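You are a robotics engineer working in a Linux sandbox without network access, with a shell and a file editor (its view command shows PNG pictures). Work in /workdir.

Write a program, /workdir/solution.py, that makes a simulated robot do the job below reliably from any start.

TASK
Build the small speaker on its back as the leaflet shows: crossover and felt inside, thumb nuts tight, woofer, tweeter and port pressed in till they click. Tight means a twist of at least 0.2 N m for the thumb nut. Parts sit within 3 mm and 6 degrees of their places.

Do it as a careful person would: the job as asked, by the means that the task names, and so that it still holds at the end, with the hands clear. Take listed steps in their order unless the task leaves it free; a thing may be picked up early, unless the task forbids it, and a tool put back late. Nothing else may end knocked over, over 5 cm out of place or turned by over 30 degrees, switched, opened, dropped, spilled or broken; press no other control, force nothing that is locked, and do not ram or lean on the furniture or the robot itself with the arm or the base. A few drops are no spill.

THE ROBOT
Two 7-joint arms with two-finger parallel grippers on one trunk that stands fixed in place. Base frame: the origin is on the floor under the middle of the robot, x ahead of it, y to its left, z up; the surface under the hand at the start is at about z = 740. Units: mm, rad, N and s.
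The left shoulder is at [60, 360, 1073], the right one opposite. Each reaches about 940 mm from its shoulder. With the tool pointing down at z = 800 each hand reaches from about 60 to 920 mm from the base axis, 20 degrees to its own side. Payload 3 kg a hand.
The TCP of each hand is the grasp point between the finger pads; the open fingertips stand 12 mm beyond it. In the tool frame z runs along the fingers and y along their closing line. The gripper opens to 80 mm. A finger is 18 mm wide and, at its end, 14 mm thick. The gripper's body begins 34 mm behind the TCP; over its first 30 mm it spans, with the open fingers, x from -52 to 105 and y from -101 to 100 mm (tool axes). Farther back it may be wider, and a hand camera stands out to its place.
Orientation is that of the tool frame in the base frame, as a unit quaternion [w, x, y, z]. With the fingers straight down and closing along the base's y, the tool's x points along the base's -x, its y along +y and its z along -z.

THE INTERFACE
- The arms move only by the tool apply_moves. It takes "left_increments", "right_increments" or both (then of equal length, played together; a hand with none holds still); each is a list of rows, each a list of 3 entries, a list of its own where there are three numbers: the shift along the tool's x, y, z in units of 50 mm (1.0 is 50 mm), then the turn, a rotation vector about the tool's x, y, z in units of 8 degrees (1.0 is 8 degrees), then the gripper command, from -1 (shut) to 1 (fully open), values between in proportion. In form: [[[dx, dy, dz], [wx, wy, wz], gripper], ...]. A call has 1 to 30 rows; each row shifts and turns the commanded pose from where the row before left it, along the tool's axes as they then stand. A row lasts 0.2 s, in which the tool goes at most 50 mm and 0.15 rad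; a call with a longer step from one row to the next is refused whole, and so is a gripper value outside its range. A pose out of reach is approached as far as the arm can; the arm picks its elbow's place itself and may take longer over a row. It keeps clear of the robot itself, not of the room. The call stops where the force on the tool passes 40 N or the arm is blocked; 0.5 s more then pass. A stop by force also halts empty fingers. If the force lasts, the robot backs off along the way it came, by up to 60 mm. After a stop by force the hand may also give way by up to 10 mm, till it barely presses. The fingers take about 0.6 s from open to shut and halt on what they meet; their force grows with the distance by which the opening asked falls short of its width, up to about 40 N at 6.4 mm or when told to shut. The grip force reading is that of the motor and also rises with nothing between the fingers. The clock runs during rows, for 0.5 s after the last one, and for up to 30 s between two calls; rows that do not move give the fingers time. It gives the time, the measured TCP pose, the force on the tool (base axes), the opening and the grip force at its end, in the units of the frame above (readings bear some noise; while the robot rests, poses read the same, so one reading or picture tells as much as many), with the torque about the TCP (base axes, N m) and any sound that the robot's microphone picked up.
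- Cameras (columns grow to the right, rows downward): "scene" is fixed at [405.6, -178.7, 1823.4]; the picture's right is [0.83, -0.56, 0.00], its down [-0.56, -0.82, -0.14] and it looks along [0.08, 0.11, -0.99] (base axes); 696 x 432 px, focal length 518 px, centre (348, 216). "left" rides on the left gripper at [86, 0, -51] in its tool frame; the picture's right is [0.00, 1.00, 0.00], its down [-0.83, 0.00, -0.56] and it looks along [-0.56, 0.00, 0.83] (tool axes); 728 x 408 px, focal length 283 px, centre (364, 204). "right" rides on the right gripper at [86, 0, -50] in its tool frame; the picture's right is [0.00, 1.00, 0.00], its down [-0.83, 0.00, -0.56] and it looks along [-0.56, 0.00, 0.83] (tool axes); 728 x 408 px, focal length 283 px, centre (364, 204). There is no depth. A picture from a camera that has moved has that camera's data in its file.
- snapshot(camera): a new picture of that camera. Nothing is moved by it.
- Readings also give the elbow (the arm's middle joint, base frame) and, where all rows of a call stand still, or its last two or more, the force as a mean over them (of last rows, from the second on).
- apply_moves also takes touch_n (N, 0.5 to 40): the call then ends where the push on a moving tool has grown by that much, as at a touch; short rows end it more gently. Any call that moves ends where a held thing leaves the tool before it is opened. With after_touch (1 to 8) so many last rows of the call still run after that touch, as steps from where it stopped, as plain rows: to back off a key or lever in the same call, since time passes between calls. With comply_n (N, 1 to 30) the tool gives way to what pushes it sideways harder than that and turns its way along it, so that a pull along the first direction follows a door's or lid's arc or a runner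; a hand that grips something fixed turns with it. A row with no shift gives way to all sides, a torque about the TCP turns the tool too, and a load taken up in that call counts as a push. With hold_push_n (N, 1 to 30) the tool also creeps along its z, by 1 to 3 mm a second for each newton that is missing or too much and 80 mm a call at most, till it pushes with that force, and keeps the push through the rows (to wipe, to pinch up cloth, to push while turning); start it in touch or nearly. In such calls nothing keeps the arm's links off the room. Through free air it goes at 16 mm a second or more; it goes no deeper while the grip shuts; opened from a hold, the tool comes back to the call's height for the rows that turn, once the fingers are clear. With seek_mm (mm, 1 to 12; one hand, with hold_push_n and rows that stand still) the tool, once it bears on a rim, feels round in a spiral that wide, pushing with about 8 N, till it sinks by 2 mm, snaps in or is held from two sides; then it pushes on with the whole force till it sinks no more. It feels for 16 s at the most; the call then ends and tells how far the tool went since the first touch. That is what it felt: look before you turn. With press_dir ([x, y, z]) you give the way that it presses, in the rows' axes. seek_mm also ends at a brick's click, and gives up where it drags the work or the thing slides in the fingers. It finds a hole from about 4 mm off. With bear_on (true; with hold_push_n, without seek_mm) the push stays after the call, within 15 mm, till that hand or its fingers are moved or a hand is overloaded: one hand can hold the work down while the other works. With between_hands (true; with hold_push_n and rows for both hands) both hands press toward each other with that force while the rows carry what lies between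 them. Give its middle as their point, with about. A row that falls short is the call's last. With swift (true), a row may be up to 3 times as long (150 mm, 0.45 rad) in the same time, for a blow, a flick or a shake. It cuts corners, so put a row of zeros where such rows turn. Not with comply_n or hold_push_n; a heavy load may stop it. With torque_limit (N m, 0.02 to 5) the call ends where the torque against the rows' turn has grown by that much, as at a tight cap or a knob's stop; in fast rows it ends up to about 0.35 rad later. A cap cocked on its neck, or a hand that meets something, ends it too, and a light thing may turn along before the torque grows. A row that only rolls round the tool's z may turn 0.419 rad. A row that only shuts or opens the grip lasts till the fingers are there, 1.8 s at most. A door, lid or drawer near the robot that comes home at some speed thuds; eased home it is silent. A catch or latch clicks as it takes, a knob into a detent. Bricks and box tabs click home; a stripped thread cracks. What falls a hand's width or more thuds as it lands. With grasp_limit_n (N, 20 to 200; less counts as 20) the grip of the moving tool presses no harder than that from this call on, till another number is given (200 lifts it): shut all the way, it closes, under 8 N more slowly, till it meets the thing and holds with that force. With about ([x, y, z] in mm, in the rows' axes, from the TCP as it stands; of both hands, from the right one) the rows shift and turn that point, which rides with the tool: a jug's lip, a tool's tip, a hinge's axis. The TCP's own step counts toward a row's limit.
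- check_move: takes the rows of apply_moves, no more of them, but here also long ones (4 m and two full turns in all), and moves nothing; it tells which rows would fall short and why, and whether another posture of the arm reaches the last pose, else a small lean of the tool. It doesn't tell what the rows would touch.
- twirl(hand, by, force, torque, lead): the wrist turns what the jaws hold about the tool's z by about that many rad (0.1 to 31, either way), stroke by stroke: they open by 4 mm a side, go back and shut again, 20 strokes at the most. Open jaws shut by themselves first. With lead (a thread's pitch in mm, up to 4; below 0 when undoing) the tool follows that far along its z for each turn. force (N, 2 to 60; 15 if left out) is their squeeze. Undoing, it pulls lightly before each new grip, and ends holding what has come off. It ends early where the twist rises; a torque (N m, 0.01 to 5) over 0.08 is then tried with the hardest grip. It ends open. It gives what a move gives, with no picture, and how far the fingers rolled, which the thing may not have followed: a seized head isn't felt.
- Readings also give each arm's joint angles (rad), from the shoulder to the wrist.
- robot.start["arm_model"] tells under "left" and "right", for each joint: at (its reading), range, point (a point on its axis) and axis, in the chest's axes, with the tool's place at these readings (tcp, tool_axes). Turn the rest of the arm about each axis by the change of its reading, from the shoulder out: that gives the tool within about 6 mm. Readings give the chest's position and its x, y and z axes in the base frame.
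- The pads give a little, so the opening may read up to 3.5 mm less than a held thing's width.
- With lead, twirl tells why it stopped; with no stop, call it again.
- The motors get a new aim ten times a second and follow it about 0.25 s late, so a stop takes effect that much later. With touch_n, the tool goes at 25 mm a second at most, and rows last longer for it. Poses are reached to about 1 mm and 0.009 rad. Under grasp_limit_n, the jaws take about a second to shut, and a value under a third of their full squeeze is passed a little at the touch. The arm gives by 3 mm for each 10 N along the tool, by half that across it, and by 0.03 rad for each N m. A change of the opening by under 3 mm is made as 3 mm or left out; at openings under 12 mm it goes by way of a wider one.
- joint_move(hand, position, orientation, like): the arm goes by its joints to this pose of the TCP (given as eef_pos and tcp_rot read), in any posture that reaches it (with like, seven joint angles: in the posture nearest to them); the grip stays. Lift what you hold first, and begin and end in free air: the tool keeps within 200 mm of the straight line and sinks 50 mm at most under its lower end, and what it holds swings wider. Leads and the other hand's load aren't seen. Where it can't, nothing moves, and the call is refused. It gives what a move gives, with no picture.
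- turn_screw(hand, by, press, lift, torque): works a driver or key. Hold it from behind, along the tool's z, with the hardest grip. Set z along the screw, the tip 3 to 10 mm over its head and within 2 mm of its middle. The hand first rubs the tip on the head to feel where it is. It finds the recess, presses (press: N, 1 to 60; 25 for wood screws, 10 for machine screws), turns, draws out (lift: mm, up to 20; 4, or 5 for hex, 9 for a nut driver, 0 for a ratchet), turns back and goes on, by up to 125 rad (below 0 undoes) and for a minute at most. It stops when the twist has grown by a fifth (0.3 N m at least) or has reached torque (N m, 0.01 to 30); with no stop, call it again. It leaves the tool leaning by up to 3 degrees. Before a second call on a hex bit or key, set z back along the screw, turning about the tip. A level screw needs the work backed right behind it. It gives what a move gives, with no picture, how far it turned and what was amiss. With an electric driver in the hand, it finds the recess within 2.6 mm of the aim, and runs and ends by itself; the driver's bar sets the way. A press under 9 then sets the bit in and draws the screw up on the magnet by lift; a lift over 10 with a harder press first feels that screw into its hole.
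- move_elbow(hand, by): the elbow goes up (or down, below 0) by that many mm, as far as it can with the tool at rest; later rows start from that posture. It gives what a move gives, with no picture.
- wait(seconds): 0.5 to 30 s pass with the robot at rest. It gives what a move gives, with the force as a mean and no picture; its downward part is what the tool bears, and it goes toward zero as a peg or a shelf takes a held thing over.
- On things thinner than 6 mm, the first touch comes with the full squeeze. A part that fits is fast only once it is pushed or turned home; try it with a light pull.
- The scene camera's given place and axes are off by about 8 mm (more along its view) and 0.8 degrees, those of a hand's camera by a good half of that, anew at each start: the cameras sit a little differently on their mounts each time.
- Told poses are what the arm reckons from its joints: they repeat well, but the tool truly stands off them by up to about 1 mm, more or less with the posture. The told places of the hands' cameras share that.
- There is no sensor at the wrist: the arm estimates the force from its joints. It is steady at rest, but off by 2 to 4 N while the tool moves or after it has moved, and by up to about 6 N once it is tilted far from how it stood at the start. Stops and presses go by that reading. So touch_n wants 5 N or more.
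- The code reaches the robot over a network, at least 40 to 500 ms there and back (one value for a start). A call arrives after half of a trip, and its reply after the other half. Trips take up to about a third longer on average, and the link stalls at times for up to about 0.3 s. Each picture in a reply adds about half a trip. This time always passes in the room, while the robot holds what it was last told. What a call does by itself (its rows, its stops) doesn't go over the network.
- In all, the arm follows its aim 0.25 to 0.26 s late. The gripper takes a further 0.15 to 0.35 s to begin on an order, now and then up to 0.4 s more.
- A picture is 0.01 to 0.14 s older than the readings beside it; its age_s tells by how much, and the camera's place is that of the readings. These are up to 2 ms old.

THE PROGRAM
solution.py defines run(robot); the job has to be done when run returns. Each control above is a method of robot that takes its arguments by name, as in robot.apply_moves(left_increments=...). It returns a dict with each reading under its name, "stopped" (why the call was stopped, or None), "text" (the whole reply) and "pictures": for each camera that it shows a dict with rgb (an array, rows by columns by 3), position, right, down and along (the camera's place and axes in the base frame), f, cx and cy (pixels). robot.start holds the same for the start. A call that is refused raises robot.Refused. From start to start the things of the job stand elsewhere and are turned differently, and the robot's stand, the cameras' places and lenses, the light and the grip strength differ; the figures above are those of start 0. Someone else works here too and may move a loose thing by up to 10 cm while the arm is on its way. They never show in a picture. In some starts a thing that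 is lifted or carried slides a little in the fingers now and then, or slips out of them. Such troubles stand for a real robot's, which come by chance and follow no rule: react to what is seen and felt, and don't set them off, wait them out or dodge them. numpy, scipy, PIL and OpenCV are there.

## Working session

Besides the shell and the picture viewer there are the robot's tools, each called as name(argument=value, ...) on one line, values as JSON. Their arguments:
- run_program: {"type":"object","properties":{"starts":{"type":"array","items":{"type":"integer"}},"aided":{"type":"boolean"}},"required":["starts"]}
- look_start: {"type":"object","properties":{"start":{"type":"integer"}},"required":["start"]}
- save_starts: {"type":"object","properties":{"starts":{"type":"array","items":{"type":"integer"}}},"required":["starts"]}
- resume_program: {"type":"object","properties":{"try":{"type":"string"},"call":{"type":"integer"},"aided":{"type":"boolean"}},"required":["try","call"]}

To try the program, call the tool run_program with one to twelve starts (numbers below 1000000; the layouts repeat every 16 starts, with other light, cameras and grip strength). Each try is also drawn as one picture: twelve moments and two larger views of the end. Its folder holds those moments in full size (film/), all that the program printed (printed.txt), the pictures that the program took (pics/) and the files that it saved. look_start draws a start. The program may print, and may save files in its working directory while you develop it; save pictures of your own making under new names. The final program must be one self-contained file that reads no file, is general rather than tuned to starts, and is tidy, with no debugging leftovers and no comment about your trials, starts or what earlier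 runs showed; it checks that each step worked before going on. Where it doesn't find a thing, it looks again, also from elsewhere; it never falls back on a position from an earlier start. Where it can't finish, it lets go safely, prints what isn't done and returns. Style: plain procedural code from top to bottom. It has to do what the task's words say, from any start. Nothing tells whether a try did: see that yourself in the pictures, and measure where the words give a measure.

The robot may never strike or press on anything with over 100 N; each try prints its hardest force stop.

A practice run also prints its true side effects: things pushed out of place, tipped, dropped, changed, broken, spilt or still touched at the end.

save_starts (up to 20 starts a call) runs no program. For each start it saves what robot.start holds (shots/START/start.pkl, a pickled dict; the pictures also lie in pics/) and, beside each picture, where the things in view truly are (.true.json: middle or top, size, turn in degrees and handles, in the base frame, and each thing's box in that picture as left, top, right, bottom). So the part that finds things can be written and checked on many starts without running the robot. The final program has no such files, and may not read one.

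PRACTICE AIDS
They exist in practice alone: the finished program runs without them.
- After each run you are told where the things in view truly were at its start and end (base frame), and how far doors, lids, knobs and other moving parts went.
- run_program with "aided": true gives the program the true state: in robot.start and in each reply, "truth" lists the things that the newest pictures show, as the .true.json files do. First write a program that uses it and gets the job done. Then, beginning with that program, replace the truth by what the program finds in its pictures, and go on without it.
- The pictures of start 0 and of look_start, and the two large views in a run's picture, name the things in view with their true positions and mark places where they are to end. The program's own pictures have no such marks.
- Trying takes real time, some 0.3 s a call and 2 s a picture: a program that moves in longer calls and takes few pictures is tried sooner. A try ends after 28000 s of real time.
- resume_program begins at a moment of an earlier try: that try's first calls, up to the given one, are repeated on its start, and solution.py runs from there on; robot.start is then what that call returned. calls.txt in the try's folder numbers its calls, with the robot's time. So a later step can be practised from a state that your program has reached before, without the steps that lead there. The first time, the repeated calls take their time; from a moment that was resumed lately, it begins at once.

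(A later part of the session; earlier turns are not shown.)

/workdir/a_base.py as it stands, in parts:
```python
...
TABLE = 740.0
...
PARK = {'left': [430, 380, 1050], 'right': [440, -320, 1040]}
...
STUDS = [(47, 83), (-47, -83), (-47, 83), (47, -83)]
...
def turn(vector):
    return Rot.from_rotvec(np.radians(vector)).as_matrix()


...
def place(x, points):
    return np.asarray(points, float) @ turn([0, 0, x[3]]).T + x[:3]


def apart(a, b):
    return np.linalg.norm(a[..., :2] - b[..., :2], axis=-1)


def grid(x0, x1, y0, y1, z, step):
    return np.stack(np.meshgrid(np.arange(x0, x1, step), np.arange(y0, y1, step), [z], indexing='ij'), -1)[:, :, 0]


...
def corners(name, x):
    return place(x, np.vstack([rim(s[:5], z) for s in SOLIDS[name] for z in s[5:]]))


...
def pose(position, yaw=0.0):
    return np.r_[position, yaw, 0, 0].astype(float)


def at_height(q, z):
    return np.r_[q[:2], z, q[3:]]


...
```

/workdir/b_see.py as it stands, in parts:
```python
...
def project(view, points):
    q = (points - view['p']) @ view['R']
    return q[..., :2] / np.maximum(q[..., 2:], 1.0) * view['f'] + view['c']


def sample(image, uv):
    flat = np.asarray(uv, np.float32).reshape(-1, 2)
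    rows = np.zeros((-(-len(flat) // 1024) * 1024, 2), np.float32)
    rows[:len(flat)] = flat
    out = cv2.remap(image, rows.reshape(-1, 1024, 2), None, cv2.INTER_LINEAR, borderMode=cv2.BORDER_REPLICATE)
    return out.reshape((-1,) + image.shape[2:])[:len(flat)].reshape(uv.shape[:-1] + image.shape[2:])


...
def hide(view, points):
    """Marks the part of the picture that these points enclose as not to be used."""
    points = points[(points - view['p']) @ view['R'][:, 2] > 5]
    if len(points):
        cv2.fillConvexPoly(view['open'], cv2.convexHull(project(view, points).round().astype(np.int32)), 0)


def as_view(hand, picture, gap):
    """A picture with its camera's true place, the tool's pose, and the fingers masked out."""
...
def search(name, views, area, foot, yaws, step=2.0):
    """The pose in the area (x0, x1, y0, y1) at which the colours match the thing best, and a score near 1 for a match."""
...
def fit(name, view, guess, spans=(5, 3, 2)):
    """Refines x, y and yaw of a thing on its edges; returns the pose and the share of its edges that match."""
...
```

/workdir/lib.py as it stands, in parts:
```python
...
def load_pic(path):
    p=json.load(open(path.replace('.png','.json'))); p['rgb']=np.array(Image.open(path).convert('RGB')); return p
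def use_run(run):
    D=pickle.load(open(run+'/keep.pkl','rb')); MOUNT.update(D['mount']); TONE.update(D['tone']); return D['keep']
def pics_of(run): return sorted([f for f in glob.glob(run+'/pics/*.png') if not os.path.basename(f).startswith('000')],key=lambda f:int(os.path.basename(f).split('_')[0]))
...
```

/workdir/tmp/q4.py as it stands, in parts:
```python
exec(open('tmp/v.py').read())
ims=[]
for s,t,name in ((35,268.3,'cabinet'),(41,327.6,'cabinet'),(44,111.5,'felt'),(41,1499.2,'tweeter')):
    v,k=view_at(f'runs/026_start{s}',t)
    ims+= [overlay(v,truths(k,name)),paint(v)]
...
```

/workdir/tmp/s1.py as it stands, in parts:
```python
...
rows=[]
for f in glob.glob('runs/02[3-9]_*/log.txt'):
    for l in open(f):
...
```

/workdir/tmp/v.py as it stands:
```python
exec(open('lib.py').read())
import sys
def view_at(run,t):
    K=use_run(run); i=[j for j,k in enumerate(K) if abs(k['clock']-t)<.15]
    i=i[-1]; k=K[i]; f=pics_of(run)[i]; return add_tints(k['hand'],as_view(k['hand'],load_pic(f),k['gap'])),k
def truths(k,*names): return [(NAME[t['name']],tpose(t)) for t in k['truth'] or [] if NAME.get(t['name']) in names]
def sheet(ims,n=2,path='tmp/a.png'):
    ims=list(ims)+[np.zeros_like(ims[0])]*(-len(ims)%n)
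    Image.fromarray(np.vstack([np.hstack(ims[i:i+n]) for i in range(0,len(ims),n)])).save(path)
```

```bash
cd /workdir
cat > tmp/q5.py <<'E'
exec(open('tmp/v.py').read())
import re
def swivel(before,after,x,stud):
    pivot=place(x,(*stud,87))
    points=place(x,grid(-66,66,-102,102,87,1.5).reshape(-1,3))
    points=points[(apart(points,pivot)>24)&(apart(points,pivot)<110)]
    def seen(view,p): 
        light=np.log(view['image'].mean(2)+10); 
        return sample(np.dstack([light,view['open']]),project(view,p)).T
    a,oa=seen(before,points)
    angles=np.arange(-10,4,0.5); cost=[]
    for g in angles:
        b,ob=seen(after,(points-pivot)@turn([0,0,g]).T+pivot)
        w=oa*ob>0.99; d=(a-b)[w]; cost.append(np.mean(abs(d-np.median(d))))
    return -angles[np.argmin(cost)]
def swivel2(view,x,stud):
    pivot=pose(place(x,(*stud,0)))[:4]
    best=[]
    for g in (0,-2,-4,-6):
        y=np.r_[(x[:3]-pivot[:3])@turn([0,0,g]).T+pivot[:3],x[3]+g]
        best.append(fit('baffle',view,y+[0,0,78,0],(8,5,3,2)))
    return max(best,key=lambda r:r[1])
for s in (32,33,36,39,41,44):
    run=f'runs/026_start{s}'; K=use_run(run); P=pics_of(run)
    L=[l for l in open(run+'/log.txt')]
    seqs=[];cur=None
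    for i,l in enumerate(L):
        m=re.search(r'STEP thumb nut (\d) tight',l)
        if m: cur=(int(m[1])-1,[]); seqs.append(cur)
        if ' tighten ' in l and len(cur[1])<34: cur[1].append((int(re.search(r'pic (\d+)',L[i-1] if 'pic' in L[i-1] else [z for z in L[i-8:i] if 'pic' in z][-1])[1]),float(re.search(r'w ([\d.]+)',l)[1])))
    for n,seq in seqs[:4]:
        if not seq: continue
        prev=None;out=[]
        for i,w in seq:
            k=K[i]; v=as_view('right',load_pic(P[i]),k['gap']); b=truths(k,'baffle')[0][1]
            hide(v,corners('nut',np.r_[v['tcp'][:2],TABLE+87,0]))
            if prev is not None and abs(k['at'][3]-prev[2]+5)<1: out.append('%.1f/%.0f/%.1f'%(swivel(prev[0],v,at_height(prev[1],TABLE),STUDS[n]),prev[1][3]-b[3],w))
            prev=v,b,k['at'][3]
        print(s,n,' '.join(out[-24:]).replace('-0.0','0').replace('0.0/','0/'))
E
python tmp/q5.py
```

```text
32 0 0/0/22.7 0/0/22.7 0/0/22.7 0/0/22.7 0/0/22.7 0/0/22.7 0/0/22.7 0/0/22.7 0/0/22.7 0/0/22.7 0/0/22.7 0/0/22.7 0/0/22.7 0.5/0/22.7 0.5/2/22.7
32 1 0.5/0/22.3 0/0/22.3 0/0/22.3 0.5/0/22.3 0/0/22.3 0/0/22.3 0/0/22.3 0/0/22.3 0/0/22.3 0/0/22.3 0/0/22.7 0.5/0/22.7 0/0/22.7 0.5/0/22.7 0.5/0/22.7 0/0/22.7 0.5/0/22.7 0.5/0/22.7 0.5/0/22.7 0.5/0/22.7 0/0/22.7 0.5/0/22.7 0/0/22.7 0/0/22.7
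32 2 0/0/22.7 0/0/22.7 0/0/22.7 0/0/22.7 0/0/22.7 0.5/0/22.7 -0.5/0/22.7 0/0/22.7 0/0/22.7 0/0/22.7 0.5/1/23.0 0/0/23.4 0/0/23.8 0.5/0/24.1 0.5/0/24.1 0/0/24.1 0/0/23.8 0.5/0/23.0 0/1/22.7 0.5/0/23.4 0/0/23.8 0/0/24.1 0/0/24.1 0/0/24.1
32 2 0/0/22.7 0.5/-1/22.7 0/1/23.0 0.5/0/23.8 0/0/24.1 0/0/24.1 0.5/0/24.1 0/0/23.8 0/0/23.4 0.5/-1/22.7 0/1/22.7 0/0/23.0 0/0/23.8 0/0/24.1 0/0/24.1 0/0/24.1 0/0/23.8 0/0/23.4 0.5/0/23.0 0/0/22.7 0/0/23.0 0/0/23.8 0/0/23.8 0.5/0/24.1
33 0 0/0/22.3 0/0/22.3 0/0/22.3 0/0/22.3 0.5/0/22.3 -0.5/0/22.3 0.5/0/22.3 0/0/22.3 0/0/22.3 0.5/0/22.3 0/0/22.3 0/0/22.3 0/0/22.3 0/0/22.5 1.0/2/22.5 1.0/1/22.5
33 1 0/0/22.3 0.5/0/22.3 0/0/22.3 0.5/0/22.3 0/0/22.3 0.5/0/22.3 0/0/22.3 0/0/22.3 0.5/0/22.3 0/0/22.3 0/0/22.3 0/0/22.3 0/0/22.3 0/0/22.3 0/0/22.3 0/0/22.3 0/0/22.3 0/0/22.3 0/0/22.3 -0.5/0/22.3 0/0/22.3 0/0/22.3 0.5/0/22.3 0.5/0/22.3
33 2 0/0/23.9 0/0/23.9 0.5/0/23.9 0/0/23.9 0/0/23.9 0/0/23.9 0/0/23.8 0/0/23.4 0/0/22.9 0/0/22.5 0/0/22.5 0.5/1/22.7 4.0/3/22.7 4.0/4/22.7 2.5/3/22.9 5.5/4/22.9 2.5/3/23.0 1.5/1/23.6 4.5/4/23.6 0.5/1/23.8 0.5/0/23.9 0.5/0/23.9 0.5/0/23.8 0/0/23.6
36 0 0/0/22.7 0/0/22.7 0/0/22.7 0/0/22.7 0/0/22.7 0/0/22.7 0/0/22.7 0/0/22.7 0/0/22.7 0/0/22.7 0.5/0/22.7 0/0/22.7 0/0/22.7 0.5/0/22.7 0/0/22.7 0/0/22.7 0/0/22.7 0/1/22.7
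36 1 0.5/0/22.7 1.0/0/22.7 1.0/0/22.7 0.5/0/22.7 0/0/22.7 0.5/0/22.7 0/0/22.7 0/0/22.7 0/0/22.7 0.5/0/22.7 0/0/22.7 0/0/22.7 0.5/0/22.7 0/0/22.7
36 2 0.5/0/22.7 0/0/22.7 0/0/22.7 0/0/22.7 0.5/0/22.7 0/0/22.7 0/0/22.7 0/0/22.7 0.5/0/22.7 0/0/22.7 0/0/22.7 0/0/22.7 0/0/22.7 0/0/22.7 0/0/22.7 0/1/23.0
39 0 0/0/22.4 0.5/0/22.4 0/0/22.4 0/0/22.4 0/0/22.4 0/0/22.4 0/0/22.4 0/0/22.4 0/0/22.4 0.5/0/22.4 0/0/22.4 0/0/22.4 0/0/22.4 0/0/22.4 0/0/22.4 0/0/22.4 0.5/1/22.6 0.5/1/22.6 1.0/1/22.6
39 1 0.5/0/22.4 0/0/22.4 0.5/0/22.4 0.5/0/22.4 0/0/22.4 0.5/0/22.4 0/0/22.4 0/0/22.4 0/0/22.4 0/0/22.4 0.5/0/22.4 0/0/22.4 0.5/0/22.4 0/0/22.4 0.5/0/22.4 0/0/22.6 0.5/0/22.6 1.0/2/22.8
39 2 0/0/22.4 0/0/22.4 0/0/22.4 0/0/22.4 0/0/22.4 0/0/22.4 0/0/22.4 0/0/22.4 0/0/22.4 0/0/22.4 0/0/22.4 0/0/22.4 0/0/22.4 0/0/22.4 0/0/22.6 2.5/2/22.6
41 0 0/0/22.6 0/0/22.6 0.5/0/22.6 0/0/22.6 0/0/22.6 0.5/1/22.6 0.5/0/22.9 0/1/23.7 0.5/0/24.1 0/0/24.1 0.5/0/24.1 0/0/24.1 0.5/0/23.7 0/-1/22.9 0/0/22.6 0.5/1/22.9 0/0/23.3 1.0/0/23.7 0/0/24.1 0.5/0/24.1 0/0/24.1 0.5/0/23.7 0/0/23.3 0.5/0/22.6
41 1 0/0/22.6 0.5/0/22.6 0.5/0/22.6 0/0/22.6 0/0/22.6 0.5/0/22.6 0/0/22.6 0/0/22.6 0.5/0/22.6 0/1/22.6 0/0/23.3 0/0/23.7 0/0/24.1 0/0/24.1 0/0/24.1 0/0/24.1 0/0/23.7 0/0/22.9 1.0/0/22.9 0/0/23.7 0.5/0/24.1 0/0/24.1 0.5/0/24.1 0.5/0/24.1
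41 2 0.5/0/22.6 0.5/0/22.6 0/0/22.6 0.5/0/22.6 0/0/22.6 0.5/0/22.6 0/0/22.6 0/0/22.6 0/0/22.6 0/0/22.6 0/0/22.6 0/0/22.6 0.5/0/22.6 0.5/0/22.6
41 3 0/0/22.6 0/0/22.6 0.5/0/22.6 0/0/22.6 0/0/22.6 0/0/22.6 0/0/22.6 0/0/22.6 0/0/22.6 0/0/22.6 0/0/22.6 0/0/22.6 0/0/22.6 0/1/22.6 0.5/0/23.3 0.5/0/23.7 0/0/24.1 0.5/0/24.1 0/0/24.1 0/0/24.1 0/0/23.7 0/0/22.9 0/0/22.9 0/0/23.7
44 0 0/0/23.9 0.5/1/23.9 -0.5/0/23.9 0/0/23.9 0/0/23.9 0/0/23.9 0/0/23.9 0/0/23.9 0/0/23.9 0/0/23.9 0/0/23.9
44 1 0.5/0/22.6 0.5/0/22.6 0.5/0/22.6 1.5/0/22.6 0.5/0/22.6 1.0/0/22.6 0/0/22.6 0/0/22.6 0/0/22.6 0/0/22.6 0.5/0/22.6 0/0/22.6 0.5/0/22.6 0/0/22.6 0/0/22.6
44 2 0/0/22.6 0.5/0/22.6 0/0/22.6 0.5/0/22.6 0/0/22.6 0/0/22.6 0/0/22.6 0/0/22.6 0/0/22.6 0/0/22.6 0.5/0/22.6 0/0/22.6 0/0/22.6 0/0/22.6
44 3 0/0/22.6 0/0/22.6 0/0/22.6 0/0/22.6 0/0/22.6 0/0/22.6 0/0/22.6 0/0/22.6 0/0/22.6 0/0/22.6 0/0/22.6 0/0/22.6 0/0/22.6 0/0/22.6 0/0/22.6 0/0/22.6
```

```bash
cd /workdir && python - <<'E'
import re
for s in (32,33,36,39,41,44):
    L=open(f'runs/026_start{s}/log.txt').read().split('STEP ')
    for b in L:
        if 'tight\n' not in b[:30]: continue
        T=[l for l in b.split('\n') if ' tighten ' in l]
        if not T: continue
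        out=[]
        for l in T[-7:]:
            m=re.search(r'tighten ([\d.]+) T ([-\d.]+) swivel ([-\d.]+).* w ([\d.]+).*yaw ([-\d.]+) \| rel ([-\d.]+)',l)
            out.append('%s T%s s%s w%s r%.0f'%(m[1][:4],m[2],m[3],m[4],float(m[6])) if m else '?')
        print(s,b[10],len(T),' | '.join(out))
E
```

```text
32 1 16 2165 T-0.09 s0.0 w22.7 r-17 | 2170 T0.05 s0.1 w22.7 r-22 | 2175 T0.09 s0.0 w22.7 r-26 | 2180 T0.24 s0.0 w22.7 r-30 | 2185 T0.20 s0.4 w22.7 r-35 | 2190 T0.30 s0.6 w22.7 r-39 | 2195 T0.19 s1.9 w22.7 r-41
32 2 120 2590 T-0.19 s0.0 w24.1 r-139 | 2595 T-0.05 s0.0 w23.8 r-140 | 2600 T-0.08 s0.0 w23.0 r-140 | 2605 T-0.06 s0.0 w22.7 r-140 | 2610 T0.56 s0.4 w22.7 r-139 | 2615 T0.29 s1.3 w23.0 r-140 | 2620 T0.27 s1.9 w23.8 r-141
32 3 243 3300 T-0.37 s0.1 w23.4 r-70 | 3305 T-0.30 s0.1 w22.7 r-70 | 3310 T0.21 s0.0 w22.7 r-70 | 3315 T0.05 s0.2 w23.0 r-69 | 3320 T0.15 s0.2 w23.8 r-69 | 3325 T-0.03 s0.3 w24.1 r-70 | 3330 T-0.03 s0.1 w24.1 r-70
32 3 27 3435 T-0.23 s0.0 w23.4 r-70 | 3440 T-0.38 s0.1 w23.0 r-70 | 3445 T0.11 s0.1 w22.7 r-70 | 3450 T0.15 s0.1 w23.0 r-71 | 3455 T0.11 s0.1 w23.8 r-71 | 3460 T-0.24 s0.2 w23.8 r-71 | 3465 T-0.34 s0.2 w24.1 r-71
32 3 27 3570 T-0.31 s0.0 w23.8 r-72 | 3575 T-0.40 s0.0 w23.0 r-72 | 3580 T-0.07 s0.0 w22.7 r-72 | 3585 T0.23 s0.0 w23.0 r-72 | 3590 T0.13 s0.1 w23.4 r-72 | 3595 T0.02 s0.2 w23.8 r-72 | 3600 T-0.02 s0.2 w24.1 r-72
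32 3 27 3705 T-0.35 s0.0 w23.8 r-72 | 3710 T-0.44 s0.0 w23.0 r-73 | 3715 T-0.34 s0.0 w22.7 r-73 | 3720 T0.15 s0.1 w22.7 r-73 | 3725 T0.05 s0.1 w23.4 r-72 | 3730 T0.04 s0.2 w23.8 r-72 | 3735 T-0.02 s0.3 w24.1 r-72
33 1 17 2170 T0.24 s0.2 w22.3 r158 | 2175 T0.22 s0.1 w22.3 r154 | 2180 T0.36 s0.0 w22.3 r149 | 2185 T0.37 s0.0 w22.3 r144 | 2190 T0.47 s0.0 w22.5 r140 | 2195 T0.45 s1.6 w22.5 r138 | 2200 T0.42 s3.0 w22.5 r135
33 2 54 2355 T0.12 s0.1 w22.3 r-68 | 2360 T0.18 s0.0 w22.3 r-73 | 2365 T0.28 s0.0 w22.3 r-78 | 2370 T0.41 s0.0 w22.5 r-82 | 2375 T0.46 s0.4 w22.5 r-85 | 2380 T0.45 s1.6 w22.5 r-88 | 2385 T0.41 s3.7 w22.7 r-91
33 3 43 2300 T0.24 s0.0 w22.5 r110 | 2305 T0.38 s0.0 w22.5 r110 | 2310 T0.26 s0.0 w22.7 r109 | 2315 T0.19 s0.0 w22.7 r109 | 2320 T0.37 s0.0 w22.7 r109 | 2325 T0.62 s0.0 w22.7 r108 | 2330 T0.43 s0.0 w22.9 r108
36 1 19 2180 T0.26 s0.0 w22.7 r-37 | 2185 T0.14 s0.1 w22.7 r-42 | 2190 T0.06 s0.2 w22.7 r-47 | 2195 T0.34 s0.2 w22.7 r-51 | 2200 T0.44 s0.1 w22.7 r-55 | 2205 T0.55 s0.2 w22.7 r-60 | 2210 T0.56 s0.3 w22.7 r-62
36 2 15 2160 T0.13 s0.1 w22.7 r-153 | 2165 T0.02 s0.0 w22.7 r-158 | 2170 T0.26 s0.2 w22.7 r-163 | 2175 T0.30 s0.1 w22.7 r-167 | 2180 T0.51 s0.0 w22.7 r-171 | 2185 T0.53 s0.4 w22.7 r-176 | 2190 T0.64 s0.4 w22.7 r-180
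36 3 17 2170 T0.21 s0.0 w22.7 r18 | 2175 T0.28 s0.1 w22.7 r13 | 2180 T0.27 s0.3 w22.7 r8 | 2185 T0.32 s0.5 w22.7 r4 | 2190 T0.43 s0.5 w22.7 r-1 | 2195 T0.44 s0.3 w22.7 r-4 | 2200 T0.64 s0.0 w23.0 r-6
39 1 20 2185 T0.11 s0.4 w22.4 r2 | 2190 T0.13 s0.1 w22.4 r-3 | 2195 T0.30 s0.1 w22.4 r-7 | 2200 T0.25 s0.1 w22.4 r-12 | 2205 T0.46 s0.8 w22.6 r-15 | 2210 T0.44 s1.4 w22.6 r-19 | 2215 T0.43 s2.2 w22.6 r-22
39 2 19 2180 T0.33 s0.0 w22.4 r53 | 2185 T0.19 s0.2 w22.4 r49 | 2190 T0.26 s0.2 w22.4 r44 | 2195 T0.27 s0.3 w22.4 r40 | 2200 T0.39 s0.1 w22.6 r36 | 2205 T0.55 s0.5 w22.6 r31 | 2210 T0.43 s1.8 w22.8 r31
39 3 17 2170 T0.11 s0.0 w22.4 r156 | 2175 T0.11 s0.1 w22.4 r151 | 2180 T0.28 s0.0 w22.4 r146 | 2185 T0.35 s0.1 w22.4 r142 | 2190 T0.43 s0.2 w22.4 r137 | 2195 T0.33 s0.2 w22.6 r133 | 2200 T0.29 s2.5 w22.6 r131
41 1 83 2500 T0.26 s0.0 w24.1 r81 | 2505 T0.18 s0.0 w24.1 r81 | 2510 T0.06 s0.3 w23.7 r82 | 2515 T0.14 s0.2 w22.9 r82 | 2520 T0.36 s0.2 w22.6 r82 | 2525 T0.59 s0.9 w22.6 r82 | 2530 T0.63 s1.7 w23.3 r81
41 2 104 2605 T0.19 s0.2 w24.1 r-151 | 2610 T0.13 s0.0 w23.7 r-151 | 2615 T0.06 s0.0 w23.3 r-151 | 2620 T0.05 s0.1 w22.6 r-151 | 2625 T0.43 s0.2 w22.6 r-151 | 2630 T0.56 s0.2 w23.3 r-152 | 2635 T0.37 s0.2 w23.7 r-152
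41 3 15 2160 T0.06 s0.1 w22.6 r177 | 2165 T0.14 s0.0 w22.6 r171 | 2170 T0.25 s0.0 w22.6 r167 | 2175 T0.28 s0.0 w22.6 r161 | 2180 T0.40 s0.0 w22.6 r157 | 2185 T0.53 s0.6 w22.6 r152 | 2190 T0.51 s0.6 w22.6 r148
41 4 30 2235 T0.22 s0.1 w24.1 r-6 | 2240 T0.10 s0.1 w24.1 r-6 | 2245 T0.05 s0.0 w23.7 r-6 | 2250 T-0.06 s0.0 w22.9 r-6 | 2255 T0.57 s0.0 w22.6 r-6 | 2260 T0.61 s0.0 w22.9 r-6 | 2265 T0.49 s0.2 w23.7 r-6
44 1 12 2145 T0.24 s0.0 w23.9 r-29 | 2150 T0.13 s0.0 w23.9 r-35 | 2155 T0.26 s0.0 w23.9 r-39 | 2160 T0.29 s0.0 w23.9 r-44 | 2165 T0.48 s0.4 w23.9 r-49 | 2170 T0.43 s0.4 w23.9 r-54 | 2175 T0.45 s0.5 w23.9 r-56
44 2 16 2165 T0.32 s0.1 w22.6 r-18 | 2170 T0.36 s0.0 w22.6 r-23 | 2175 T0.41 s0.0 w22.6 r-28 | 2180 T0.34 s0.0 w22.6 r-33 | 2185 T0.51 s0.3 w22.6 r-37 | 2190 T0.48 s0.3 w22.6 r-41 | 2195 T0.73 s0.3 w22.6 r-45
44 3 15 2160 T0.03 s0.0 w22.6 r-103 | 2165 T0.25 s0.0 w22.6 r-108 | 2170 T0.09 s0.0 w22.6 r-113 | 2175 T0.36 s0.5 w22.6 r-118 | 2180 T0.42 s0.3 w22.6 r-122 | 2185 T0.32 s0.4 w22.6 r-127 | 2190 T0.62 s0.2 w22.6 r-131
44 4 17 2170 T0.21 s0.7 w22.6 r22 | 2175 T0.36 s0.8 w22.6 r17 | 2180 T0.29 s0.5 w22.6 r12 | 2185 T0.32 s0.5 w22.6 r7 | 2190 T0.37 s0.5 w22.6 r3 | 2195 T0.60 s0.0 w22.6 r-2 | 2200 T0.47 s0.0 w22.6 r-6
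```

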